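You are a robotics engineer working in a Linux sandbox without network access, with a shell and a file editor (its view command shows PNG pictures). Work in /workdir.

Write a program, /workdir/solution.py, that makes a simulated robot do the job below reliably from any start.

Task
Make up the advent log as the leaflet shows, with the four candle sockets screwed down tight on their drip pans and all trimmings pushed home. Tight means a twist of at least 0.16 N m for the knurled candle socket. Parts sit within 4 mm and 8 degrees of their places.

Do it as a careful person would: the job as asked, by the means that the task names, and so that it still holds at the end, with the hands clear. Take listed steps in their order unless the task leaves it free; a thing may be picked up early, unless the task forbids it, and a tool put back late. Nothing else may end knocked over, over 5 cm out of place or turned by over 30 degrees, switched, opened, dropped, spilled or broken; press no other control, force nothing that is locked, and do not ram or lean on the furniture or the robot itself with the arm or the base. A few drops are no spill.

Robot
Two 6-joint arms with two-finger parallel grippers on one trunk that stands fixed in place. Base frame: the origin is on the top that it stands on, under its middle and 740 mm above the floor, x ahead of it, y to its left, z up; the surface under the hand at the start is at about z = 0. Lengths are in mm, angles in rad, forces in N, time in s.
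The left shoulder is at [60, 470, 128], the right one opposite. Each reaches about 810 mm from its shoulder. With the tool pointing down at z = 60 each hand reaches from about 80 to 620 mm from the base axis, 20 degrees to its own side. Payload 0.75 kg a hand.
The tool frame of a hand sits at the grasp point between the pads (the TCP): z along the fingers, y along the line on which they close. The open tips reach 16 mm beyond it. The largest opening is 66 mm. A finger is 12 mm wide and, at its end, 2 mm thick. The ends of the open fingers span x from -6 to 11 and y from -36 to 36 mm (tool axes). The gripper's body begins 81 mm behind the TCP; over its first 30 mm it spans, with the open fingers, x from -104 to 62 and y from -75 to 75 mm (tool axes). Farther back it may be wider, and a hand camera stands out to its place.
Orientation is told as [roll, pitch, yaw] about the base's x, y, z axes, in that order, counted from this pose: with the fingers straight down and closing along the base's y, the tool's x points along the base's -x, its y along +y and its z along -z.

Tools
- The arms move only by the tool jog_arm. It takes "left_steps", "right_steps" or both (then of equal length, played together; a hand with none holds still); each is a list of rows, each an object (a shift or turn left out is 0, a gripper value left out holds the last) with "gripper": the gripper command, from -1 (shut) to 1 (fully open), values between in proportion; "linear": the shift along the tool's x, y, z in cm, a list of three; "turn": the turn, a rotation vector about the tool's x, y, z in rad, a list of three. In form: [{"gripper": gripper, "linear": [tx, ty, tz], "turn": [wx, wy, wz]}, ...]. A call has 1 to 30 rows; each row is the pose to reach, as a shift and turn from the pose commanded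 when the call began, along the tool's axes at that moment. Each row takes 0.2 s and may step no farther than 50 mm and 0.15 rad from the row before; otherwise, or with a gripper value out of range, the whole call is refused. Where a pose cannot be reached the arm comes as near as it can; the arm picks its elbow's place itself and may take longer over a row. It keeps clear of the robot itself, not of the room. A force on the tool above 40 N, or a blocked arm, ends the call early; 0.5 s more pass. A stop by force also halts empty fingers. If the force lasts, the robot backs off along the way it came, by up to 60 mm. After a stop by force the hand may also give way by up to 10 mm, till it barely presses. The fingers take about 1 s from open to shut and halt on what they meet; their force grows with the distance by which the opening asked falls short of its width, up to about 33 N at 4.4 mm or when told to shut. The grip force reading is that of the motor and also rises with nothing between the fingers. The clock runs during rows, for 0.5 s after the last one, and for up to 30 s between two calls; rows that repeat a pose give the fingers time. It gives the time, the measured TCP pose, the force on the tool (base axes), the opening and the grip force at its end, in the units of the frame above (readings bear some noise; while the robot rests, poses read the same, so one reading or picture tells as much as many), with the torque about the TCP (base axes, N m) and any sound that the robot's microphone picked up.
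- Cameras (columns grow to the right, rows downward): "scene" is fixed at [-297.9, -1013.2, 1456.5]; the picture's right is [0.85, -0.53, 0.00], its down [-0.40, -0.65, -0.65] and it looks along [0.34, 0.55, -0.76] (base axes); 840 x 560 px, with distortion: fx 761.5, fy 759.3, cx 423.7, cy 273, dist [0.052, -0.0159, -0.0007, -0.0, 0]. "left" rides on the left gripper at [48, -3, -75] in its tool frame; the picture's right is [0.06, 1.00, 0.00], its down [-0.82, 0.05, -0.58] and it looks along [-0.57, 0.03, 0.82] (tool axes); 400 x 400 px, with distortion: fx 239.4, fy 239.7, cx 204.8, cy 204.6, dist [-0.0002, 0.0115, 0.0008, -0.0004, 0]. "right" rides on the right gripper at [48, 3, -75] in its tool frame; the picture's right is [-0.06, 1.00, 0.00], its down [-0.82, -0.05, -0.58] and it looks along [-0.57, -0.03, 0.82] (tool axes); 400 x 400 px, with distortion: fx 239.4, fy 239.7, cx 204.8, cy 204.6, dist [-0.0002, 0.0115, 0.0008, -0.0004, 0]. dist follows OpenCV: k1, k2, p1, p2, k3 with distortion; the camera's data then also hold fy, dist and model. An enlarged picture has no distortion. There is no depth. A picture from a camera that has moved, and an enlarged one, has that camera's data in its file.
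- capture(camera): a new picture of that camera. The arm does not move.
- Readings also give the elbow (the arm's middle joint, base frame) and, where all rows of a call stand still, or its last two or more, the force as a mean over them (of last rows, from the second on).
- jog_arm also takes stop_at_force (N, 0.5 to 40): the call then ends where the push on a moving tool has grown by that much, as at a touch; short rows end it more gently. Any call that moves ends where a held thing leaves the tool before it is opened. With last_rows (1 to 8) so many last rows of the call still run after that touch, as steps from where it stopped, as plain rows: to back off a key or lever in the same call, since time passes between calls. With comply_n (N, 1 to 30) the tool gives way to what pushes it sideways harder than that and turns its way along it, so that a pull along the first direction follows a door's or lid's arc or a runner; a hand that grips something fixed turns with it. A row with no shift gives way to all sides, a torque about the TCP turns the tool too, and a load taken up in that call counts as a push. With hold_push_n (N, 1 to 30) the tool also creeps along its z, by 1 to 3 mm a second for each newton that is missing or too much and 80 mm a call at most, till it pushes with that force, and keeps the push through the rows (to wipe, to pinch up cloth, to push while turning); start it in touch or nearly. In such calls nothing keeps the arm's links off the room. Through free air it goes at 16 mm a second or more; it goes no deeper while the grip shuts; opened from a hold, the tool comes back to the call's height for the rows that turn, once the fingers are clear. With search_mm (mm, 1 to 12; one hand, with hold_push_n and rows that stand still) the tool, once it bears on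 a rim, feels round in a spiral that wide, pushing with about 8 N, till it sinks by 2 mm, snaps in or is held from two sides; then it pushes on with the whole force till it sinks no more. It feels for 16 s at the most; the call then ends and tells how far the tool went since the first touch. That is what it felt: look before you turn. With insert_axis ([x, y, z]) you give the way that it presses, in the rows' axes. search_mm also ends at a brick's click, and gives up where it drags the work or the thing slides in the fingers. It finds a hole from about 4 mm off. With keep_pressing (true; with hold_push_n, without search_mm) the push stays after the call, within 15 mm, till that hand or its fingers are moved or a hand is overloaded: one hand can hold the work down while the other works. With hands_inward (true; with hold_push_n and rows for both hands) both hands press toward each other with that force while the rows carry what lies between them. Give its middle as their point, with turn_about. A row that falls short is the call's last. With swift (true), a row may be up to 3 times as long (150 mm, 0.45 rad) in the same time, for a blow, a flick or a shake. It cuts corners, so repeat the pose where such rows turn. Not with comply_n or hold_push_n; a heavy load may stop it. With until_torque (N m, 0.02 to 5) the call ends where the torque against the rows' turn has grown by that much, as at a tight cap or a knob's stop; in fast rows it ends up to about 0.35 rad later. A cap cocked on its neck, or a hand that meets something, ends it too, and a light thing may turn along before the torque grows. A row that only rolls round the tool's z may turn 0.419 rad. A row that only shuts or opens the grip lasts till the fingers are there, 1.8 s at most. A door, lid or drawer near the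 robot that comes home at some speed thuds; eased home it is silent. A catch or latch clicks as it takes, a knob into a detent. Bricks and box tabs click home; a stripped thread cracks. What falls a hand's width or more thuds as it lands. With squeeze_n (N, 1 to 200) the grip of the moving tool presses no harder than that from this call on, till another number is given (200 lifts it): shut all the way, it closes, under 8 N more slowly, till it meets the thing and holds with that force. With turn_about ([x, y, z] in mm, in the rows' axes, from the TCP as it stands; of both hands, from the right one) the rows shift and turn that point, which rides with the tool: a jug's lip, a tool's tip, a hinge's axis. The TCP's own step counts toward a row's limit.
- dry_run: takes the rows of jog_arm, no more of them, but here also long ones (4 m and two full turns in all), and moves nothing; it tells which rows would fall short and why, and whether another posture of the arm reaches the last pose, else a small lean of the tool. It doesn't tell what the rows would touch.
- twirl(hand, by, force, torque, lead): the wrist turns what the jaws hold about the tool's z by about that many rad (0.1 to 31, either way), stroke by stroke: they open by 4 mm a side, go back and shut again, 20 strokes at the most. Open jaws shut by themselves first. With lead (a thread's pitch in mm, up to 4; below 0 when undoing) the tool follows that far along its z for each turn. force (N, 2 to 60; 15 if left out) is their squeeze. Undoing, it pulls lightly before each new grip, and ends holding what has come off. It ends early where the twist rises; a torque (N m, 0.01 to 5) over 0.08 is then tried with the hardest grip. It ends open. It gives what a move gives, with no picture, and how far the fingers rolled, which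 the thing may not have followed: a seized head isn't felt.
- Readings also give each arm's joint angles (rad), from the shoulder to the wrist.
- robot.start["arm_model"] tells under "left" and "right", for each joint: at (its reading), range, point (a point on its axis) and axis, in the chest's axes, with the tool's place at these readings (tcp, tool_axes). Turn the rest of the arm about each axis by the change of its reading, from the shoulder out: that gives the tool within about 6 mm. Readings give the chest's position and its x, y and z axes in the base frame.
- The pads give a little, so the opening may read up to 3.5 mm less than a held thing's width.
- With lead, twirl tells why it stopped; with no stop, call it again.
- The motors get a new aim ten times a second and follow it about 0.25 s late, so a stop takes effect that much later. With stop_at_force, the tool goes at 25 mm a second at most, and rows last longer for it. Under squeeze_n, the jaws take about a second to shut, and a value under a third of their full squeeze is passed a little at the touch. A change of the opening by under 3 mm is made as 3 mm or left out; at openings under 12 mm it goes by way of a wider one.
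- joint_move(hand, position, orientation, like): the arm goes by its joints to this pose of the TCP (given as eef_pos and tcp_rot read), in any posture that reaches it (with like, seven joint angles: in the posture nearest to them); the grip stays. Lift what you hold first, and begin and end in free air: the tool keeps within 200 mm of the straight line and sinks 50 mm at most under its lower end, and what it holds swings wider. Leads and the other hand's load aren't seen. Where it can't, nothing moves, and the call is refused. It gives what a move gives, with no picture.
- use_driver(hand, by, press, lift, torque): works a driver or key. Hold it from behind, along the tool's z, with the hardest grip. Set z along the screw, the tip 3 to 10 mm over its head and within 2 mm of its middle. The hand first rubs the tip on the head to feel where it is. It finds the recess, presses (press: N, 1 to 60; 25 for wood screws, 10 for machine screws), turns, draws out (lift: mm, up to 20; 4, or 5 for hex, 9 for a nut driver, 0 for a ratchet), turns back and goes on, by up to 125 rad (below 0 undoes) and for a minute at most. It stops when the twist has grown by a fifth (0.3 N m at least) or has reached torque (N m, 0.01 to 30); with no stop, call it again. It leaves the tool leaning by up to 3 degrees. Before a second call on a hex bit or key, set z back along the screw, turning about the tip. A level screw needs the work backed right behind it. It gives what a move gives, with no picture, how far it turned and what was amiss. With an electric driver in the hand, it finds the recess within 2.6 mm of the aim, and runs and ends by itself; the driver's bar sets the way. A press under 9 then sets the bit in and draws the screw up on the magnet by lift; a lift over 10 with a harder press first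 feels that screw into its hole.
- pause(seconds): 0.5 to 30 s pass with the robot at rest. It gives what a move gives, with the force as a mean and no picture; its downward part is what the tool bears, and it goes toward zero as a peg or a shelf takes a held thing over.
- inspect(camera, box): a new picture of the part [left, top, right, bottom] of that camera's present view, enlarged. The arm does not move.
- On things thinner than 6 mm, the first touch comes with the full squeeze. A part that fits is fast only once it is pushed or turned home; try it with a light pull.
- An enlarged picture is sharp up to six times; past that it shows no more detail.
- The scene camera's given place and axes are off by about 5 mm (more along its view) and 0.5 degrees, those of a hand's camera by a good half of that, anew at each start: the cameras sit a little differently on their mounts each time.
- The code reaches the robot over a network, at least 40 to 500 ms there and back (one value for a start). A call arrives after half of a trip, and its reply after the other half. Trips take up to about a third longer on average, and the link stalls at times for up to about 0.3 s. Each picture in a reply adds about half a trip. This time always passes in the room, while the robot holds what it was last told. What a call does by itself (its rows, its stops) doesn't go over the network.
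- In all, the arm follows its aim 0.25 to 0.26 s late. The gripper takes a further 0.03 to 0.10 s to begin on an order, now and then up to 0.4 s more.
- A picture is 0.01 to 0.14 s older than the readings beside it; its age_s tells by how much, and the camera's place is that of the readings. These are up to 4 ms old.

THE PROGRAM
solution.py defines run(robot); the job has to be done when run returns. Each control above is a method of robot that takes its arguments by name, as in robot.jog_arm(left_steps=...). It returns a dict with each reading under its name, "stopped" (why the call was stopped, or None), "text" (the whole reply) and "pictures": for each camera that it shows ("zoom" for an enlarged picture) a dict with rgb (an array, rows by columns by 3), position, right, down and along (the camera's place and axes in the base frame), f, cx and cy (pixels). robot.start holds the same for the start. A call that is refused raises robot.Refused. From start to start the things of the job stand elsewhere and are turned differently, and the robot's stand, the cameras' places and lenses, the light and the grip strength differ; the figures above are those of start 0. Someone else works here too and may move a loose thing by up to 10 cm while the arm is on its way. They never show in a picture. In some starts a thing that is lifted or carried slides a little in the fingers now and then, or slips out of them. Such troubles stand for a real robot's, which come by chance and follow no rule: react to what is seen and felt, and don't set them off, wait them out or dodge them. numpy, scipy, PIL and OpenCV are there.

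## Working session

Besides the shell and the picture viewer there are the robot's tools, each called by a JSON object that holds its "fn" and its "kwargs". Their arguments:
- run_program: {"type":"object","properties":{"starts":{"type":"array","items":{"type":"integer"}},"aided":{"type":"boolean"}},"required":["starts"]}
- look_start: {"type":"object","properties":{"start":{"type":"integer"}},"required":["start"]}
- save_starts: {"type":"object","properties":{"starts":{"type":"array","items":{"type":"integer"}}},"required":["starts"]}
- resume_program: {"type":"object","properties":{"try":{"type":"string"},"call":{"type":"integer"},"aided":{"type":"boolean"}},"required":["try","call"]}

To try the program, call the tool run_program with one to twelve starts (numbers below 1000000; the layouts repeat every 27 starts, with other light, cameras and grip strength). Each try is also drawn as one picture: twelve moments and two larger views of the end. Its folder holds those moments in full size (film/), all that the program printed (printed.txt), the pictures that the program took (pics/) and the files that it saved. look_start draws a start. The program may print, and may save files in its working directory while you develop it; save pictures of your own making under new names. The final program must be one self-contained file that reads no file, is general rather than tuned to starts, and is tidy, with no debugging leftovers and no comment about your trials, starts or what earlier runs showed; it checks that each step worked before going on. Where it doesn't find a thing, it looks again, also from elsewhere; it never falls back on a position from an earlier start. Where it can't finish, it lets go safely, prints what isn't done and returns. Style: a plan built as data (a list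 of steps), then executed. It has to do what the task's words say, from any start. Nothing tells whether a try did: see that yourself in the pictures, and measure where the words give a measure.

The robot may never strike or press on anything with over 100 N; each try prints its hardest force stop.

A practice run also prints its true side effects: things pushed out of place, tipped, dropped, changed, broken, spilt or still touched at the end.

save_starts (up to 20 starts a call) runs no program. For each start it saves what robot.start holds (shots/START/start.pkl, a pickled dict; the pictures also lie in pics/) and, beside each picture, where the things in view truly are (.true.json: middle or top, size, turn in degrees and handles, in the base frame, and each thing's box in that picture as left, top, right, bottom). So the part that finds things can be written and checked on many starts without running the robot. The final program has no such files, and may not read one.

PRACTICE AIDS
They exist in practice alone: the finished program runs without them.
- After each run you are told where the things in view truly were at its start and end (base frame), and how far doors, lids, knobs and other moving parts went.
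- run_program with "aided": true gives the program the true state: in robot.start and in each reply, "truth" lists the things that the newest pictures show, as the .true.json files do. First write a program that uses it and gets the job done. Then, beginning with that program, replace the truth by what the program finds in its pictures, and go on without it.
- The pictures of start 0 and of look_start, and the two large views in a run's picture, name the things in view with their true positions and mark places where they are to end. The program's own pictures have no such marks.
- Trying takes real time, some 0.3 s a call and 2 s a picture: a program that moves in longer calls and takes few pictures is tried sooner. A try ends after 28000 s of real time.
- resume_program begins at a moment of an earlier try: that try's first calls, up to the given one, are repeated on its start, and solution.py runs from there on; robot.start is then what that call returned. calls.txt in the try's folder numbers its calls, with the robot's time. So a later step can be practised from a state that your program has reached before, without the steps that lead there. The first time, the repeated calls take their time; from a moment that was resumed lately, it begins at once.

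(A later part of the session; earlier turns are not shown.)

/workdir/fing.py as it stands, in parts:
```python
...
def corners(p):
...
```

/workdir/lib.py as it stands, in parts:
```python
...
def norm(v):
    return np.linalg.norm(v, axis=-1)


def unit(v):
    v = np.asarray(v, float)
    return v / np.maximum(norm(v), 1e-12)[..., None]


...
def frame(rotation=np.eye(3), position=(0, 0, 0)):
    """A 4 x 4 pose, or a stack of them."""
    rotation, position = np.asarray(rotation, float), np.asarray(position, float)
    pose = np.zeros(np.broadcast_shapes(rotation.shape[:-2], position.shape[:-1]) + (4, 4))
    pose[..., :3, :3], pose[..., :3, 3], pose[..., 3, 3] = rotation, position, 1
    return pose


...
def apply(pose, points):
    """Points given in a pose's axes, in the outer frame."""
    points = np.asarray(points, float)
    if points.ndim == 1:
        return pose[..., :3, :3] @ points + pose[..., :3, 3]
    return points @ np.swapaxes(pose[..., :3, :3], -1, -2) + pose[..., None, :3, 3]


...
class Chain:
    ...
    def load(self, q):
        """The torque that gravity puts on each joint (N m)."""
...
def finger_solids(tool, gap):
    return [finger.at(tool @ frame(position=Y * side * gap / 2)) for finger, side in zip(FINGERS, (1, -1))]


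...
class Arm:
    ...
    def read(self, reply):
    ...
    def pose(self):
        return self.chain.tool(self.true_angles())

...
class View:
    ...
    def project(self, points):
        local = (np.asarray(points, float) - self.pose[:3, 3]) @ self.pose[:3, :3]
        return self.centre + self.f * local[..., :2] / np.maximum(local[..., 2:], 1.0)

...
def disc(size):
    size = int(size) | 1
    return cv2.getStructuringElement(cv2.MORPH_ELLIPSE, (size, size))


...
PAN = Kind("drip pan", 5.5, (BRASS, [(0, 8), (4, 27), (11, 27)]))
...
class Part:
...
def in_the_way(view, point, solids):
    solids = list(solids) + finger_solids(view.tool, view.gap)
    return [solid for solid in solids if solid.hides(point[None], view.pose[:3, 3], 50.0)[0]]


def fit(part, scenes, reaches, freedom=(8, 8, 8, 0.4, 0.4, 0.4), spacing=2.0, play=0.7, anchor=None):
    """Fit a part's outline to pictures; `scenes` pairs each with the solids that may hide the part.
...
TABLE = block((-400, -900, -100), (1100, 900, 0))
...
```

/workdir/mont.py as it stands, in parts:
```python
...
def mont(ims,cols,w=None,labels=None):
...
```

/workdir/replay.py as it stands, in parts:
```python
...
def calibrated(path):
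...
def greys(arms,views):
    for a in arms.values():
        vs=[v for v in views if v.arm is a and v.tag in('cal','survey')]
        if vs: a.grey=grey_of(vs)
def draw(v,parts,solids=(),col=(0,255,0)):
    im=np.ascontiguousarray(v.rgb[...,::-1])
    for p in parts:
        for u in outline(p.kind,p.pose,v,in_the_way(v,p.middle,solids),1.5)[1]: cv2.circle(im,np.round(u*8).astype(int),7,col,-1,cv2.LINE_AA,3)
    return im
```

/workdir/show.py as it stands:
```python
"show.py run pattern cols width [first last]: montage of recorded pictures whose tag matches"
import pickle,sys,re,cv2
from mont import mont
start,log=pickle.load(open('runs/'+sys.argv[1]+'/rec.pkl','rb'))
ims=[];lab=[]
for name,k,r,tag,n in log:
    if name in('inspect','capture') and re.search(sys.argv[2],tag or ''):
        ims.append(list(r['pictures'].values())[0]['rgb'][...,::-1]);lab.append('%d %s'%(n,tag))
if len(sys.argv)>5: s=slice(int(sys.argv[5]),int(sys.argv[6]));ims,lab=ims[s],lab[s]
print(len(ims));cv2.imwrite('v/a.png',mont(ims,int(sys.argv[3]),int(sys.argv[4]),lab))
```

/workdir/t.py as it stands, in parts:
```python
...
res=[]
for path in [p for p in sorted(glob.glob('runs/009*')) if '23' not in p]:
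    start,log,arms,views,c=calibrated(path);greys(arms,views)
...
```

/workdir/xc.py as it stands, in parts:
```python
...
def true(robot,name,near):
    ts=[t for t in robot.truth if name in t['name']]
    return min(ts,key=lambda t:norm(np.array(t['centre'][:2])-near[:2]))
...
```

View /workdir/start0/pics/000_scene.png

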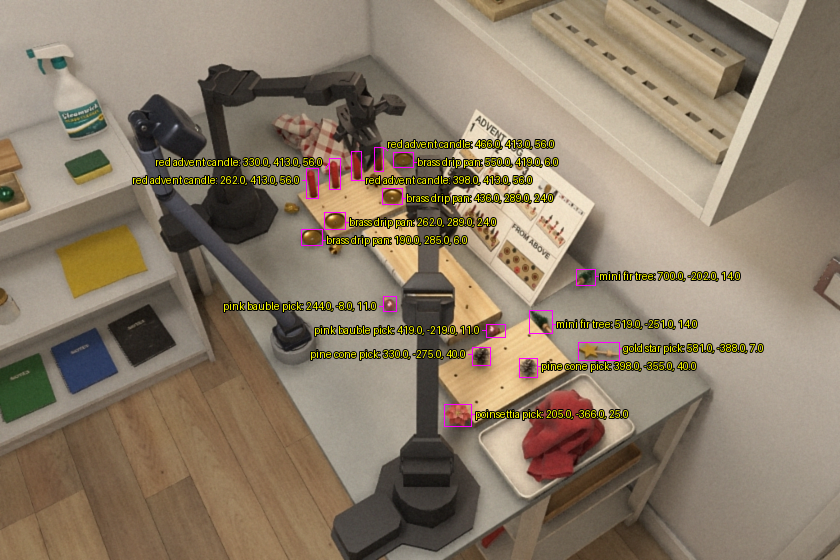

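```bash
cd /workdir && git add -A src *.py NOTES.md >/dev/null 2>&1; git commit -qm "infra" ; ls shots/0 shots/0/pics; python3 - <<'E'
import json,glob
print(open('shots/0/pics/000_scene.true.json').read()[:700])
for s in range(27):
    T={}
    for f in glob.glob(f'shots/{s}/pics/*.true.json'):
        d=json.load(open(f))
        d=d if isinstance(d,list) else d.get('things',d)
        for t in d: T[(t['name'],tuple(round(x) for x in t['centre']))]=t
    o=[]
    for (n,c),t in sorted(T.items()):
        if 'red advent' in n: continue
        k=n.split()[-2 if 'pick' in n else -1][:3]
        o.append(f"{k}({c[0]},{c[1]},{c[2]}" + (f" t{t['tilt']:.0f}" if t['tilt']>3 else '')+")")
    print(s,' '.join(o))
E
```

```text
shots/0:
pics
start.pkl

shots/0/pics:
000_left.json
000_left.png
000_left.true.json
000_right.json
000_right.png
000_right.true.json
000_scene.json
000_scene.png
000_scene.true.json
{"time_s": 0.0, "things": [{"name": "brass drip pan", "centre": [262.0, 289.0, 24.0], "size": [54.0, 54.0, 11.0], "yaw": -90.0, "tilt": 0, "foot_top_z": [18.0, 29.0], "box": [324, 212, 345, 229]}, {"name": "red advent candle", "centre": [262.0, 413.0, 56.0], "size": [21.0, 21.0, 102.0], "yaw": -90.0, "tilt": 0, "foot_top_z": [5.0, 107.0], "box": [306, 168, 318, 198]}, {"name": "brass drip pan", "centre": [436.0, 289.0, 24.0], "size": [54.0, 54.0, 11.0], "yaw": 145.0, "tilt": 0, "foot_top_z": [18.0, 29.0], "box": [382, 188, 402, 204]}, {"name": "red advent candle", "centre": [330.0, 413.0, 56.0], "size": [21.0, 21.0, 102.0], "yaw": -90.0, "tilt": 0, "foot_top_z": [5.0, 107.0], "box": [329, 15
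0 pan(190,285,6) pan(262,289,24) pan(436,289,24) pan(550,419,6) sta(581,-388,7 t92) tre(519,-251,14 t105) tre(700,-202,14 t104) con(330,-275,40) con(398,-355,40) bau(244,-8,11 t73) bau(419,-219,11 t73) poi(205,-366,25)
1 pan(185,365,6) pan(234,482,6) pan(262,289,24) pan(428,289,24) sta(466,-275,52) tre(398,-275,54) tre(466,-355,54) con(240,-60,34) con(398,-355,40) bau(244,-127,11 t73) bau(671,-304,11 t73) poi(593,-301,25)
2 pan(227,199,6) pan(240,98,6) pan(262,289,24) pan(552,298,6) sta(486,-192,7 t92) tre(387,-274,54) tre(456,-354,54) con(319,-275,40) con(388,-354,40) bau(202,-303,11 t73) bau(320,-355,35) poi(591,-335,25)
3 pan(257,285,24) pan(393,281,24) pan(461,278,24) pan(555,311,6) sta(652,-306,7 t92) tre(181,-337,14 t104) tre(564,-261,14 t104) con(395,-226,34) con(398,-355,40) bau(238,-48,11 t73) bau(330,-355,35) poi(262,-355,31)
4 pan(227,141,6) pan(253,336,24) pan(388,349,24) pan(456,356,24) sta(466,-225,52) tre(441,-158,14 t104) tre(466,-305,54) con(540,-240,34) con(631,-264,34) bau(90,-297,11 t73) bau(198,-25,11 t73) poi(262,-305,31)
5 pan(212,209,6) pan(253,43,6) pan(262,289,24) pan(374,272,24) sta(521,-241,7 t92) tre(385,-211,14 t104) tre(490,-126,14 t105) con(398,-355,40) con(636,-296,34) bau(195,-101,11 t73) bau(330,-355,35) poi(197,-322,25)
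6 pan(218,147,6) pan(262,289,24) pan(420,319,24) pan(555,275,6) sta(609,-263,7 t92) tre(495,-150,14 t104) tre(552,-350,14 t105) con(88,-323,34) con(398,-355,40) bau(226,-112,11 t73) bau(330,-355,35) poi(262,-355,31)
7 pan(187,368,6) pan(242,195,6) pan(262,289,24) pan(551,398,6) sta(563,-292,7 t92) soc(180,298,14 t90) tre(528,-169,14 t104) tre(590,-397,14 t104) con(222,4,34) con(398,-355,40) bau(250,-98,11 t73) bau(640,-259,11 t73) poi(207,-321,25)
8 pan(241,478,6) pan(262,289,24) pan(330,289,24) sta(607,-280,7 t92) soc(228,90,14 t90) tre(491,-164,14 t105) tre(595,-250,14 t104) con(330,-275,40) con(398,-355,40) bau(222,-221,11 t73) bau(330,-355,35) poi(183,-347,25)
9 pan(262,289,24) pan(364,267,24) pan(470,261,24) pan(561,347,6) sta(625,-338,7 t92) tre(398,-275,54) tre(479,-203,14 t104) con(330,-275,40) con(604,-255,34) bau(230,-135,11 t73) bau(330,-355,35) poi(212,-366,25)
10 pan(184,45,6) pan(260,303,24) pan(550,452,6) pan(556,323,6) sta(535,-264,7 t92) tre(500,-54,14 t104) tre(608,-309,14 t105) con(367,-213,18 t90) con(398,-355,40) bau(164,-319,11 t73) bau(235,-144,11 t73) poi(262,-355,31)
11 pan(177,332,6) pan(262,289,24) pan(480,260,24) pan(559,304,6) sta(630,-213,8 t90) soc(526,487,14 t90) tre(543,-368,14 t105) con(330,-275,40) con(398,-355,40) bau(182,-31,11 t73) bau(510,-248,11 t73) poi(262,-355,31)
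12 pan(208,497,6) pan(272,309,24) pan(445,299,24) pan(523,295,17 t35) sta(443,-206,38 t37) tre(549,-295,14 t104) tre(601,-382,14 t104) con(330,-275,40) con(398,-355,40) bau(208,-69,11 t73) bau(330,-355,35) poi(185,-356,25)
13 pan(206,169,6) pan(252,284,24) pan(351,274,24) pan(455,290,24) sta(444,-258,52) tre(376,-259,54) tre(445,-338,54) con(308,-260,40) con(544,-378,34) bau(251,-200,11 t73) bau(584,-297,11 t73) poi(241,-340,31)
14 pan(256,290,24) pan(324,290,24) pan(392,290,24) pan(487,283,24) sta(540,-228,7 t92) tre(398,-275,54) tre(547,-389,14 t104) con(108,-332,34) con(567,-272,34) bau(224,-57,11 t73) bau(330,-355,35) poi(311,-232,31)
15 pan(260,281,24) pan(396,282,24) pan(492,291,24) sta(488,-183,7 t92) soc(451,358,32 t90) tre(560,-281,14 t104) tre(641,-305,14 t105) con(371,-214,29 t36) con(398,-355,40) bau(231,-49,11 t73) bau(330,-355,35) poi(181,-361,25)
16 pan(186,389,6) pan(262,289,24) pan(367,255,24) pan(546,272,6) sta(544,-352,7 t92) tre(398,-275,54) tre(539,-271,14 t105) con(330,-275,40) con(398,-355,40) bau(126,-174,11 t73) bau(636,-303,11 t73) poi(98,-338,25)
17 pan(181,338,6) pan(195,426,6) pan(262,289,24) pan(545,358,6) sta(651,-368,7 t92) tre(417,-204,38 t39) tre(484,-189,16 t92) con(494,-111,34) con(620,-272,34) bau(255,-6,11 t73) bau(330,-355,35) poi(262,-355,31)
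18 pan(233,509,6) pan(259,299,24) pan(427,311,24) pan(536,461,6) sta(600,-389,7 t92) tre(398,-275,54) tre(466,-355,54) con(330,-275,40) con(398,-355,40) bau(234,-40,11 t73) bau(579,-254,11 t73) poi(72,-337,25)
19 pan(266,305,24) pan(334,304,24) pan(402,304,24) pan(537,471,6) sta(466,-275,52) soc(449,230,14 t90) tre(466,-355,54) tre(564,-258,14 t104) con(488,-110,34) con(618,-280,34) bau(209,-89,11 t73) bau(361,-214,23 t41)
20 pan(194,110,6) pan(251,296,24) pan(438,271,24) pan(480,377,24) sta(493,-168,7 t92) soc(266,143,14 t90) tre(370,-214,14 t104) tre(614,-304,14 t105) con(330,-275,40) con(523,-284,34) bau(330,-355,35) poi(206,-318,15 t58)
21 pan(223,134,6) pan(239,487,6) pan(269,297,24) pan(539,276,6) sta(482,-85,7 t92) soc(191,345,14 t90) tre(398,-275,54) tre(552,-286,14 t105) con(487,-199,18 t90) con(547,-375,34) bau(104,-289,11 t73) bau(330,-355,35)
22 pan(230,98,6) pan(262,289,24) pan(330,289,24) pan(530,279,6) sta(603,-335,7 t92) tre(494,-199,14 t104) tre(560,-286,16 t91) con(330,-275,40) con(480,-64,23 t118) bau(170,-63,11 t73) bau(330,-355,35) poi(213,-325,25)
23 pan(216,212,6) pan(262,339,24) pan(398,339,24) pan(493,369,24) sta(637,-245,7 t92) tre(466,-305,54) tre(483,-49,14 t105) con(310,-182,40) con(398,-305,40) bau(164,-69,11 t73) bau(330,-305,35) poi(206,-311,15 t58)
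24 pan(163,179,6) pan(276,290,24) pan(372,276,24) pan(506,285,24) sta(563,-351,7 t92) soc(241,168,14 t90) tre(398,-275,54) tre(594,-305,14 t104) con(334,-213,28 t38) con(492,-108,34) bau(330,-355,35) poi(262,-355,31)
25 pan(205,20,6) pan(262,289,24) pan(396,328,24) pan(556,431,6) sta(466,-275,52) tre(466,-355,54) tre(579,-361,14 t104) con(398,-355,40) con(398,-213,28 t37) bau(213,-182,11 t73) bau(545,-252,11 t73) poi(139,-355,25)
26 pan(220,45,6) pan(262,289,24) pan(429,267,24) pan(553,348,6) sta(610,-322,7 t92) tre(456,-213,14 t104) tre(592,-219,15 t98) con(398,-355,40) con(487,-80,34) bau(192,-32,11 t73) bau(330,-355,35) poi(109,-340,25)bash: git: command not found
```

```bash
cd /workdir && cat mont.py && mkdir -p bak && cp -r src bak/src0 && python3 show.py 009_start20 survey 6 300
```

```text
import sys,cv2,numpy as np
def mont(ims,cols,w=None,labels=None):
    if w: ims=[cv2.resize(i,(w,int(i.shape[0]*w/i.shape[1])),interpolation=cv2.INTER_AREA if w<i.shape[1] else cv2.INTER_CUBIC) for i in ims]
    H=max(i.shape[0] for i in ims);W=max(i.shape[1] for i in ims)
    rows=(len(ims)+cols-1)//cols
    out=np.zeros((rows*H,cols*W,3),np.uint8)
    for k,i in enumerate(ims):
        i=i.copy()
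        if labels: cv2.putText(i,str(labels[k]),(4,16),0,0.55,(0,255,0),2)
        out[k//cols*H:k//cols*H+i.shape[0],k%cols*W:k%cols*W+i.shape[1]]=i
    return out
if __name__=='__main__':
    out,cols,w=sys.argv[1],int(sys.argv[2]),int(sys.argv[3])
    fs=sys.argv[4:]
    cv2.imwrite(out,mont([cv2.imread(f) for f in fs],cols,w,[f.split('/')[-1][:-4] for f in fs]))
18
```

View /workdir/v/a.png

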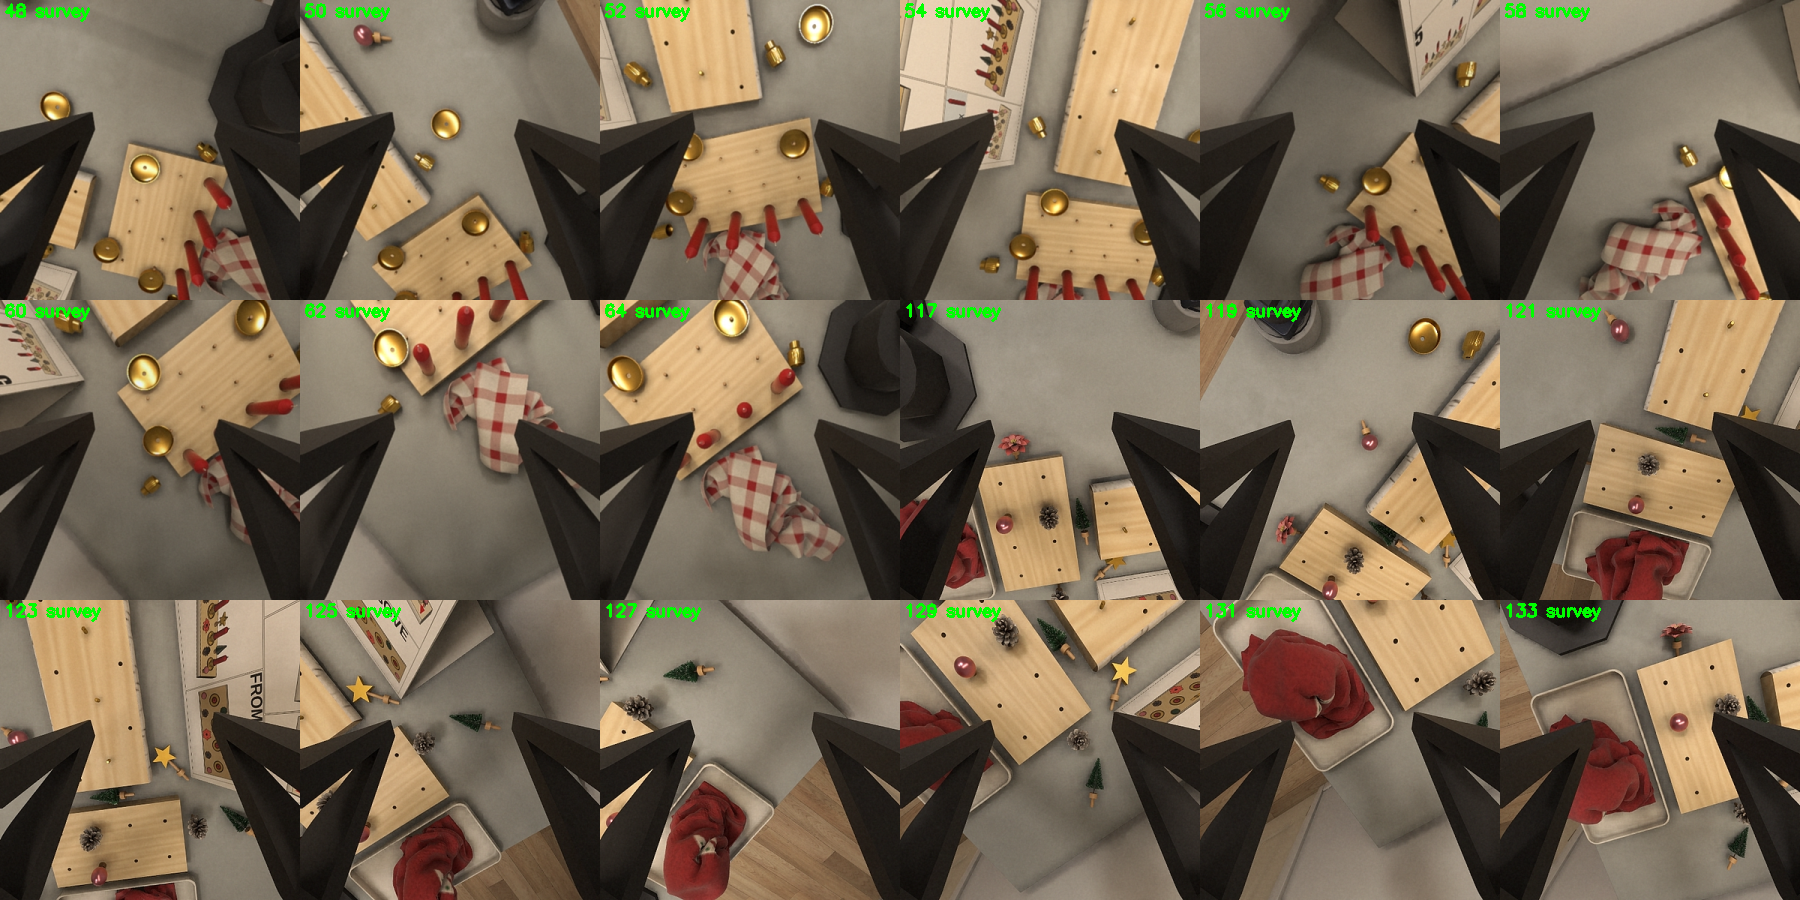

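```bash
cd /workdir && rm -f runs/009*/cal.pkl && cat > t3.py <<'E'
from replay import *
import glob,time
ims=[]
for path in [p for p in sorted(glob.glob('runs/009*')) if '23' not in p][:4]:
    t0=time.time();start,log,arms,views,c=calibrated(path);greys(arms,views);print(path,time.time()-t0,c.log[:3,3])
    gx,gy=np.meshgrid(np.arange(780,20,-1.5),np.arange(620,-560,-1.5),indexing='ij');P=np.stack([gx,gy,0*gx+14],-1)
    st=[]
    for v in views:
        if v.tag in('survey','cal'):
            uv=v.project(P).astype('f');im=cv2.remap(v.rgb,uv,None,1).astype('f')
            m=np.full(v.rgb.shape[:2],1,'u1')
            for s in finger_solids(v.tool,v.gap):
                w=v.project(s.corners[((s.corners-v.pose[:3,3])@v.pose[:3,2])>-50]);cv2.fillConvexPoly(m,cv2.convexHull(np.clip(w,-3e4,3e4).astype('i')),0)
            m=cv2.erode(m,disc(9));ok=cv2.remap(m,uv,None,0)>0
            d=unit(v.pose[:3,3]-P)[...,2];st.append((im,ok*d))
    W=np.array([w for _,w in st]);I=np.array([i for i,_ in st]);k=W.argmax(0)
    im=np.take_along_axis(I,k[None,...,None],0)[0].astype('u1')[...,::-1].copy()
    for x in range(100,800,100): cv2.putText(im,str(x),(2,int((780-x)/1.5)+4),0,.4,(0,255,0),1);im[int((780-x)/1.5),::6]=(0,255,0)
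    for y in range(-500,700,100): cv2.putText(im,str(y),(int((620-y)/1.5)-10,10),0,.4,(0,255,0),1);im[::6,int((620-y)/1.5)]=(0,255,0)
    ims.append(im)
cv2.imwrite('v/a.png',mont(ims,2))
E
python3 t3.py
```

```text
runs/009_start0 5.1681067943573 [377.97   9.61  35.88]
runs/009_start10 4.712157964706421 [383.77  12.94  35.78]
runs/009_start19 4.147514581680298 [372.14  11.45  35.91]
runs/009_start20 4.205848693847656 [374.6    9.34  35.8 ]
```

View /workdir/v/a.png

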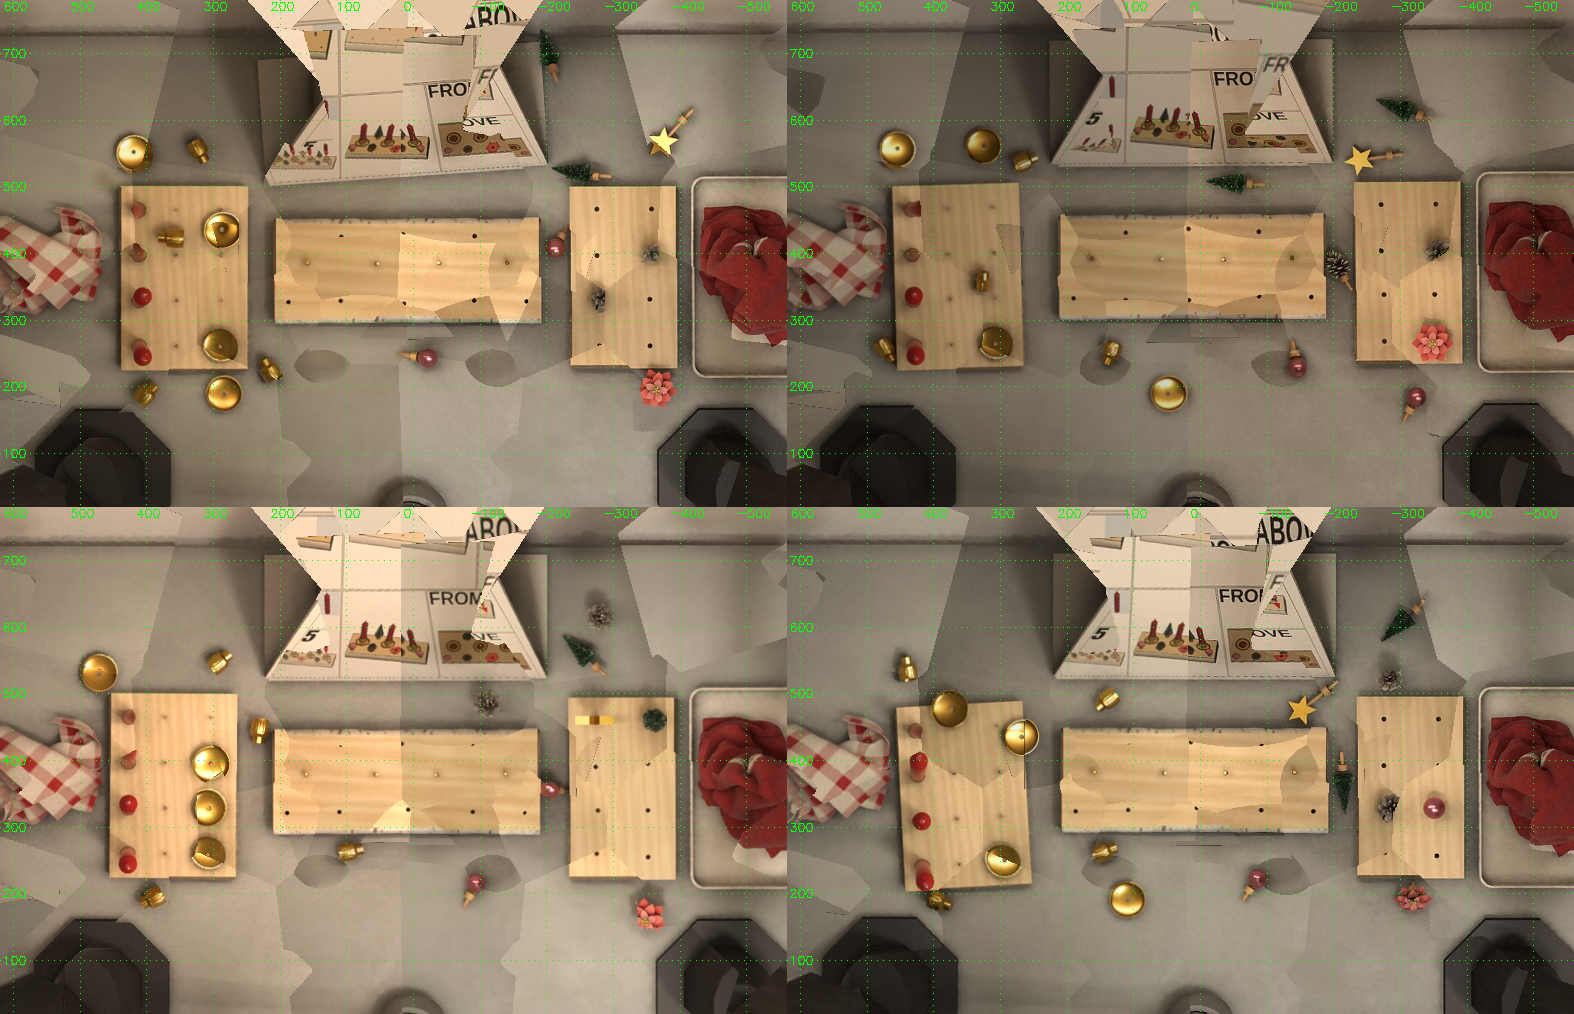

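```bash
cd /workdir && cat x2b.py | head -60; cut -c1-260 runs/008_start13/log.txt | head -70
```

```text
def dev(robot):
    L,R,c=setup(robot);T0=robot.start['truth'];top=c.log[2,3]
    pans=sorted([t for t in T0 if 'pan' in t['name'] and t['tilt']<3],key=lambda t:t['centre'][0])
    for t,sy,search in ((pans[0],150,0),(pans[1],50,1)):
      try:
        a=L;p=np.array(t['centre']);g=np.array([p[0],p[1],t['foot_top_z'][0]+2+16])
        go(a,down(0,g+Z*120));a.glide(down(0,g+Z*30));robot.tag='pan pre';a.look(p,45);a.glide(down(0,g),6);tell(a,'at pan %s'%g)
        a.fingers(0,15);tell(a,'shut');inhand=inverse(a.pose)@frame(position=[p[0],p[1],t['foot_top_z'][0]]);inhand[1,3]=0
        a.glide(down(0,g+Z*100));tell(a,'lifted');robot.tag='pan held';a.look(apply(a.pose,[0,0,10]),40)
        s=apply(c.log,[0,sy,0]);W=lambda h:frame(position=s+Z*h)@inverse(inhand)
        go(a,W(100));a.glide(W(40));robot.tag='pan over';a.look(s+Z*20,45);a.glide(W(18),5);tell(a,'over %s'%W(18)[:3,3]);a.look(s+Z*15,35)
        if search: a.jog([{}]*10,hold_push_n=5,search_mm=4)
        else: a.jog([{}]*10,hold_push_n=3)
        a.resync();tell(a,'pushed');robot.tag='pan pushed';a.look(s+Z*5,35)
        a.fingers(66);tell(a,'open');a.glide(shifted(a.pose,Z*100));robot.tag='pan done';a.look(s,45);scene(robot,s,'pan done')
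      except Trouble as e: say('TROUBLE',e);a.fingers(66);a.glide(shifted(a.pose,Z*100))
    park(L)
    H={'bauble':43,'cone':42,'tree':50,'poins':38,'star':66};holes=[(-50,-178),(50,-100),(-50,-100)]
    ts=[t for t in T0 if 'pick' in t['name'] or 'tree' in t['name']]
    ts=[t for t in ts if t['tilt']<3 and 'star' not in t['name']][:3]
    for t,hl,search in zip(ts,holes,(1,0,1)):
      try:
        a=R;p=np.array(t['centre']);h=[v for k,v in H.items() if k in t['name']][0];foot=np.array([p[0],p[1],t['foot_top_z'][0]]);g=foot+Z*h
        say(t)
        go(a,down(0,g+Z*120));a.glide(down(0,g+Z*50));robot.tag='trim pre';a.look(p,45);a.glide(down(0,g),8);tell(a,'at %s'%g)
        a.fingers(0,20);tell(a,'shut');inhand=inverse(a.pose)@frame(position=foot);inhand[1,3]=0
        a.glide(down(0,g+Z*25),4,free=False);tell(a,'pulled');a.glide(down(0,g+Z*120));tell(a,'lifted');robot.tag='trim held';a.look(apply(a.pose,[0,0,10]),45)
        s=apply(c.log,[*hl,0]);W=lambda h:frame(position=s+Z*h)@inverse(inhand)
        go(a,W(100));a.glide(W(30));a.glide(W(4),5);tell(a,'over %s'%W(4)[:3,3]);robot.tag='trim over';a.look(s+Z*15,45);scene(robot,s,'trim over')
        if search: a.jog([{}]*10,hold_push_n=15,search_mm=4)
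        else: a.jog([{}]*20,hold_push_n=8);tell(a,'pushed8');a.jog([{}]*15,hold_push_n=20)
        a.resync();tell(a,'pushed');robot.tag='trim pushed';a.look(s+Z*15,45)
        a.fingers(66);tell(a,'open');a.glide(shifted(a.pose,Z*120));robot.tag='trim done';a.look(s+Z*20,45);scene(robot,s,'trim done')
      except Trouble as e: say('TROUBLE',e);a.fingers(66);a.glide(shifted(a.pose,Z*100))
    park(R)
left [8, 8, 7, 6, 5, 6, 6, 3, 3] [ 0.04 -0.19 -0.08 -2.   -1.23  5.27] [ 1.18  0.12 -1.67]
right [8, 8, 7, 6, 6, 5, 5, 5, 4] [-0.95 -0.33 -0.14  0.63  1.91  0.5 ] [-2.23 -3.55  1.01]
log [376.49   5.69  36.58] -0.5488289263176186 rms 1.170857083762468
at pan [206. 169.  18.] | tcp [205.87 168.93  19.29] F [ 0.9 -2.   4.8] gap 66.1 grip 0.1 t 78.6 None 
shut | tcp [205.35 169.32  17.54] F [ 1.5 -3.7  7.1] gap 52.1 grip 13.2 t 80.7 None 
lifted | tcp [206.44 170.83 117.76] F [-0.4 -0.8 -5.6] gap 52.1 grip 12.7 t 83.5 None 
over [377.27 155.73  72.12] | tcp [376.42 155.4   71.21] F [ 1.9 -1.7  2.9] gap 52.1 grip 12.3 t 90.0 None 
pushed | tcp [376.01 155.19  62.64] F [ 0.9 -3.3  5.3] gap 51.7 grip 15.0 t 93.2 None 
open | tcp [376.36 155.36  62.44] F [ 2.2 -1.9  3.4] gap 66.1 grip 0.2 t 94.8 None 
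at pan [252. 284.  36.] | tcp [252.86 282.55  35.63] F [ 0.9 -0.8  4.2] gap 66.1 grip 0.0 t 105.3 None 
shut | tcp [252.48 282.44  35.21] F [ 0.1 -1.   6.2] gap 53.2 grip 13.0 t 107.1 None 
lifted | tcp [252.22 284.57 138.88] F [ 1.  -0.2 -6.2] gap 52.8 grip 13.2 t 109.9 None 
over [377.44  55.71  71.79] | tcp [377.08  56.45  72.02] F [ 2.3 -3.   4. ] gap 52.8 grip 12.9 t 117.2 None 
pushed | tcp [377.99  55.45  57.7 ] F [ 2.4 -2.   1.4] gap 51.7 grip 12.3 t 122.0 stopped in row 10 (left hand): it sank and bears again, or is held from two sides; the commanded pose is now the measured one the left tool went since the first touch: [0.6, -0.7
open | tcp [378.29  55.66  57.64] F [ 0.3 -0.5 -0.6] gap 65.7 grip 0.0 t 123.5 None 
{'name': 'mini fir tree', 'centre': [445.0, -338.0, 54.0], 'size': [33.0, 33.0, 96.0], 'yaw': -89.0, 'tilt': 0, 'foot_top_z': [6.0, 102.0]}
at [ 445. -338.   56.] | tcp [ 446.18 -337.18   55.59] F [2.3 1.5 4.1] gap 66.1 grip 0.0 t 136.0 None 
shut | tcp [ 445.87 -338.3    54.03] F [-3.7 -2.4  2.4] gap 31.9 grip 17.4 t 138.4 None 
pulled | tcp [ 445.29 -337.83   81.06] F [ 2.9 -0.7 -4.4] gap 31.9 grip 17.8 t 140.9 None 
lifted | tcp [ 445.06 -337.58  176.21] F [-1.  -0.8 -6.7] gap 31.9 grip 17.7 t 143.5 None 
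over [ 325.65 -171.89   88.61] | tcp [ 326.69 -171.54   87.59] F [-1.5  0.2  3. ] gap 31.9 grip 18.1 t 149.6 None 
pushed | tcp [ 330.94 -164.32   74.81] F [-4.  -4.5 -1.6] gap 29.6 grip 19.3 t 166.8 stopped in row 10 (right hand): it sank and bears again, or is held from two sides; the commanded pose is now the measured one the right tool went since the first touch: [2.7,
open | tcp [ 331.31 -164.55   75.05] F [-2.3 -2.6 -1.5] gap 65.7 grip 0.1 t 168.9 None 
{'name': 'mini fir tree', 'centre': [376.0, -259.0, 54.0], 'size': [33.0, 33.0, 96.0], 'yaw': -89.0, 'tilt': 0, 'foot_top_z': [6.0, 102.0]}
at [ 376. -259.   56.] | tcp [ 376.34 -258.52   57.14] F [2.  1.2 3.8] gap 65.7 grip 0.0 t 179.5 None 
shut | tcp [ 376.12 -259.44   55.44] F [4.  1.4 7.9] gap 31.9 grip 17.6 t 181.6 None 
pulled | tcp [ 377.32 -258.15   84.9 ] F [ 2.2  1.4 -3.8] gap 31.9 grip 16.9 t 184.0 None 
lifted | tcp [ 375.51 -258.62  178.34] F [-1.4 -0.7 -6. ] gap 31.9 grip 17.6 t 186.6 None 
over [425.65 -94.75  90.02] | tcp [425.56 -94.31  90.62] F [2.5 2.2 3.2] gap 31.9 grip 17.2 t 193.1 None 
pushed8 | tcp [426.91 -93.46  83.94] F [4.5 5.4 9.5] gap 31.9 grip 17.4 t 198.7 None 
pushed | tcp [434.41 -91.89  81.61] F [ 8.4  4.7 21.8] gap 31.9 grip 17.1 t 202.4 None 
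open | tcp [434.85 -91.93  82.29] F [-1.  -1.8 -1.3] gap 65.7 grip 0.0 t 205.1 None right hand out of reach, approached as far as the arm can: row 1 (row 1: the arm can't take that pose from this posture; short by 0.0 mm and 0.07 rad)
{'name': 'pine cone pick', 'centre': [308.0, -260.0, 40.0], 'size': [37.0, 37.0, 68.0], 'yaw': -89.0, 'tilt': 0, 'foot_top_z': [6.0, 74.0]}
at [ 308. -260.   48.] | tcp [ 309.24 -259.75   48.49] F [1.5 1.8 3.8] gap 65.7 grip 0.0 t 215.9 None 
shut | tcp [ 308.9  -260.07   47.41] F [-0.8 -2.1  3. ] gap 35.7 grip 18.9 t 218.1 None 
pulled | tcp [ 309.67 -259.42   72.69] F [-1.7  1.4 -6.5] gap 35.7 grip 19.1 t 220.4 None 
lifted | tcp [ 309.58 -260.15  167.11] F [ 1.  -0.2 -4.9] gap 35.7 grip 19.3 t 223.0 None 
over [326.43 -93.91  81.99] | tcp [328.05 -94.29  81.49] F [1.8 1.1 3.7] gap 35.7 grip 18.9 t 229.4 None 
pushed | tcp [333.18 -90.17  60.97] F [1.6 1.5 3.1] gap 33.1 grip 19.2 t 243.6 stopped in row 10 (right hand): it sank and bears again, or is held from two sides; the commanded pose is now the measured one the right tool went since the first touch: [4.2, 4.1, 
open | tcp [333.1  -89.8   60.92] F [2.4 3.4 1.3] gap 66.1 grip 0.1 t 245.3 None 
```

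```bash
cd /workdir && python3 show.py 009_start0 'part (pan|socket)' 6 300 0 12
```

```text
12
```

View /workdir/v/a.png

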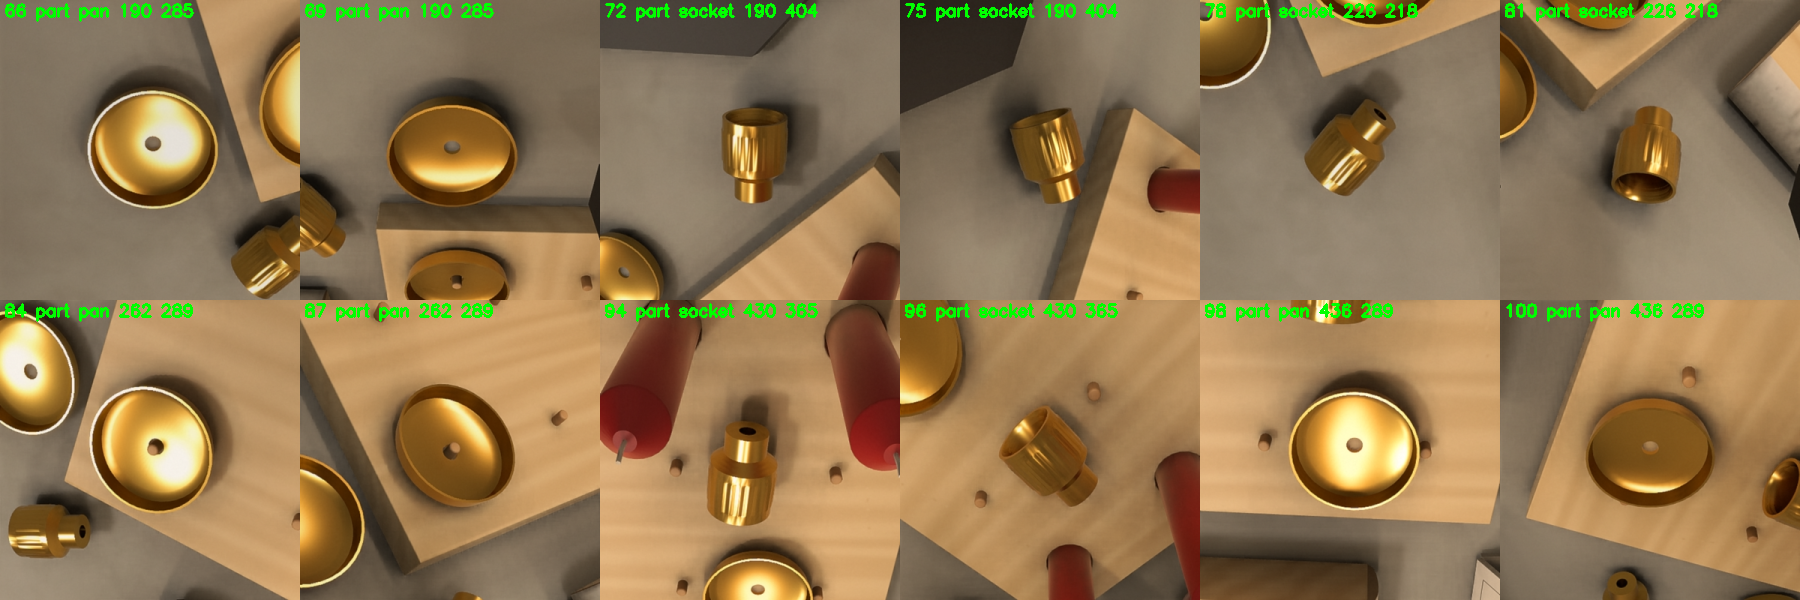

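```bash
cd /workdir && cat > t4.py <<'E'
from replay import *
import lib,glob,time
D={}
for path in [p for p in sorted(glob.glob('runs/009*')) if '23' not in p]:
    start,log,arms,views,c=calibrated(path);greys(arms,views);D[path]=(start,views)
F=pickle.load(open('fit0.pkl','rb'))
def items(n):
    for path,tag,k,pose,t,sc,q in F:
        if k==n:
            vs=[v for v in D[path][1] if v.tag==tag];yield path,t,pose,[(v,in_the_way(v,pose[:3,3],[TABLE])) for v in vs]
if __name__=='__main__':
  ims=[]
  for path,t,pose,sc in items('pan'):
    p=Part(PAN,frame(position=[*t['centre'][:2],t['foot_top_z'][0]]))
    o=[]
    for s in sc:
        f=fit(p,[s],(5,3,2,1.5,1),freedom=(8,8,.01,1e-4,1e-4,1e-4),play=.01,spacing=1);o.append(f.pose[:3,3]-p.pose[:3,3])
        u=s[0].project(f.middle).astype(int);im=draw(s[0],[f]);ims.append(im[max(u[1]-130,0):u[1]+130,max(u[0]-130,0):u[0]+130])
    f=fit(p,sc,(5,3,2,1.5,1),freedom=(8,8,8,1e-4,1e-4,1e-4),play=.3,spacing=1)
    print(path[-2:],t['centre'],o[0][:2],o[1][:2],f.pose[:3,3]-p.pose[:3,3],'%.2f'%f.quality)
  print(sc[0][0].rgb.shape)
  cv2.imwrite('v/a.png',mont(ims[:12],6,300))
E
python3 t4.py
```

```text
t0 [190.0, 285.0, 6.0] [ 1.94 -0.23] [ 0.04 -0.93] [ 1.58 -1.02 -1.55] 0.16
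t0 [262.0, 289.0, 24.0] [ 1.89 -0.09] [ 0.01 -0.69] [ 1.3  -0.31 -1.41] 0.22
t0 [436.0, 289.0, 24.0] [0.05 1.54] [-1.13 -1.54] [ 0.61 -0.49 -2.4 ] 0.24
t0 [550.0, 419.0, 6.0] [-1.17  1.07] [1.53 0.41] [ 0.13 -1.17 -4.1 ] 0.21
10 [184.0, 45.0, 6.0] [ 3.44 -0.95] [6.16 2.3 ] [3.58 1.48 2.49] 0.04
10 [260.0, 303.0, 24.0] [ 4.69 -1.33] [4.92 2.41] [ 6.58  2.96 -1.74] 0.23
10 [550.0, 452.0, 6.0] [3.92 4.63] [2.81 0.83] [ 5.18  2.52 -4.12] 0.21
10 [556.0, 323.0, 6.0] [4.27 5.25] [3.41 1.28] [ 5.6   3.16 -4.3 ] 0.18
19 [266.0, 305.0, 24.0] [-3.37  1.77] [-5.86  0.27] [-3.97  0.97 -2.07] 0.19
19 [334.0, 304.0, 24.0] [-5.41 -0.74] [-6.2   0.88] [-5.05  1.35 -1.38] 0.22
19 [402.0, 304.0, 24.0] [-4.73  2.05] [-7.27  0.16] [-5.16  1.14 -2.51] 0.20
19 [537.0, 471.0, 6.0] [-4.68 -1.56] [-3.8   1.97] [-5.36  0.06 -3.02] 0.24
20 [194.0, 110.0, 6.0] [-1.24  0.82] [-2.54  0.03] [-1.4  -0.45 -1.37] 0.14
20 [251.0, 296.0, 24.0] [ 0.15 -0.37] [-2.76 -1.5 ] [-0.34 -1.69 -2.39] 0.20
20 [438.0, 271.0, 24.0] [-3.04 -1.07] [-4.49 -2.09] [-3.03 -1.66 -1.61] 0.21
20 [480.0, 377.0, 24.0] [-2.62 -0.43] [-3.88 -3.89] [-2.32 -2.12 -2.5 ] 0.20
25 [205.0, 20.0, 6.0] [0.11 0.85] [-1.27 -0.17] [-0.19 -0.48 -1.36] 0.16
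25 [262.0, 289.0, 24.0] [-1.21  1.08] [-2.49 -1.12] [-0.55 -0.35 -2.15] 0.21
25 [396.0, 328.0, 24.0] [-2.55  2.09] [-3.07 -1.06] [-1.06  0.06 -2.67] 0.19
25 [556.0, 431.0, 6.0] [-2.92  2.03] [-0.38  0.89] [-1.56 -0.47 -4.56] 0.51
(400, 400, 3)
```

```bash
cd /workdir && cat > t5.py <<'E'
from t4 import *
OBS={}
for n in KN:
  if n=='socket': continue
  K=KN[n]
  for path,t,pose,sc in items(n):
    if n=='pan' or t['tilt']<1: pose=frame(pose[:3,:3] if n=='star' else np.eye(3),[0,0,0]);pose[:3,3]=apply(frame(position=t['centre']),[0,0,-K.height/2]);fr=(8,8,8,1e-4,1e-4,1e-4)
    else: fr=(8,8,8,.1,.1,.1)
    p=fit(Part(K,pose),sc,(8,5,3,2,1.5,1.5),freedom=fr,play=1.5,spacing=1)
    if p.quality<.12: print('skip',n,t['centre'],p.quality);continue
    c=lambda p:apply(p.pose,Z*K.height/2)
    print(path[-2:],n,t['centre'],c(p)-t['centre'],'%.2f'%p.quality) if n!='pan' else 0
    for s in sc:
        f=fit(p,[s],(3,2,1.5,1),freedom=(.01,.01,.01,1e-4,1e-4,1e-4),play=4,spacing=1)
        v=s[0];e=v.pose[:3,3];d=unit(c(p)-e)
        best=p
        for r in (3,2,1.5,1):
            best=fit(best,[s],(r,),freedom=(3,3,3,1e-4,1e-4,1e-4),play=.01,spacing=1)
            m=c(best);best.pose[:3,3]+=e+unit(m-e)*norm(c(p)-e)-m
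        OBS.setdefault(path,[]).append((v.arm.name,v.q,np.array(t['centre']),(v.project(c(best))-v.centre)/v.f,n))
pickle.dump(OBS,open('obs.pkl','wb'))
E
python3 t5.py
```

```text
t0 candle [262.0, 413.0, 56.0] [2.26 0.32 1.1 ] 0.28
10 candle [257.0, 427.0, 56.0] [6.7  2.76 0.92] 0.28
19 candle [267.0, 429.0, 56.0] [-3.61  1.37  1.  ] 0.27
20 candle [244.0, 420.0, 56.0] [ 0.4  -1.09  1.07] 0.31
25 candle [262.0, 413.0, 56.0] [ 0.84 -0.77  0.21] 0.28
t0 tree [519.0, -251.0, 14.0] [ 1.72  0.78 -2.27] 0.39
t0 tree [700.0, -202.0, 14.0] [ 1.04  1.27 -4.68] 0.41
10 tree [500.0, -54.0, 14.0] [ 7.03  3.67 -2.74] 0.41
10 tree [608.0, -309.0, 14.0] [ 8.31  4.67 -3.31] 0.37
19 tree [466.0, -355.0, 54.0] [-4.28  1.29 -6.53] 0.12
19 tree [564.0, -258.0, 14.0] [-4.92  3.13 -2.95] 0.38
20 tree [370.0, -214.0, 14.0] [-2.77  0.01 -2.25] 0.35
20 tree [614.0, -304.0, 14.0] [-3.45 -0.03 -3.69] 0.39
25 tree [466.0, -355.0, 54.0] [-0.23  0.79 -6.45] 0.15
25 tree [579.0, -361.0, 14.0] [ 0.1   1.66 -4.83] 0.36
t0 star [581.0, -388.0, 7.0] [ 1.5   0.84 -4.09] 0.44
10 star [535.0, -264.0, 7.0] [ 8.51  4.23 -3.45] 0.46
19 star [466.0, -275.0, 52.0] [-3.96  2.12 -2.79] 0.36
20 star [493.0, -168.0, 7.0] [-2.75 -0.27 -3.26] 0.46
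25 star [466.0, -275.0, 52.0] [-0.05  1.3  -3.1 ] 0.40
skip cone [330.0, -275.0, 40.0] 0.11186954048999308
t0 cone [398.0, -355.0, 40.0] [ 1.59 -0.63 -0.35] 0.15
10 cone [367.0, -213.0, 18.0] [ 7.27  2.35 -0.61] 0.29
10 cone [398.0, -355.0, 40.0] [7.46 2.22 0.74] 0.13
19 cone [488.0, -110.0, 34.0] [-4.22  2.38 -0.69] 0.12
skip cone [618.0, -280.0, 34.0] 0.11359623334102224
skip cone [330.0, -275.0, 40.0] 0.11701638079752201
20 cone [523.0, -284.0, 34.0] [-2.95  1.29 -2.34] 0.13
25 cone [398.0, -213.0, 28.0] [-0.36 -2.    0.01] 0.13
25 cone [398.0, -355.0, 40.0] [-0.45  0.19 -1.06] 0.14
t0 bauble [244.0, -8.0, 11.0] [1.06 0.43 0.04] 0.46
t0 bauble [419.0, -219.0, 11.0] [ 0.9  -0.05 -0.92] 0.39
10 bauble [164.0, -319.0, 11.0] [ 8.68  2.34 -0.75] 0.47
10 bauble [235.0, -144.0, 11.0] [ 7.67  2.27 -0.44] 0.47
19 bauble [209.0, -89.0, 11.0] [-4.88  1.87  0.02] 0.45
19 bauble [361.0, -214.0, 23.0] [-4.56  1.14 -0.36] 0.38
20 bauble [330.0, -355.0, 35.0] [-2.42 -0.   -1.6 ] 0.41
25 bauble [213.0, -182.0, 11.0] [-0.8   0.22 -0.44] 0.48
25 bauble [545.0, -252.0, 11.0] [-1.23  1.76 -2.64] 0.46
t0 poinsettia [205.0, -366.0, 25.0] [ 1.64 -0.79  2.69] 0.25
10 poinsettia [262.0, -355.0, 31.0] [8.62 2.4  1.49] 0.22
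20 poinsettia [206.0, -318.0, 15.0] [-2.8   0.33 -0.67] 0.32
25 poinsettia [139.0, -355.0, 25.0] [ 0.09 -0.92  2.46] 0.23
```

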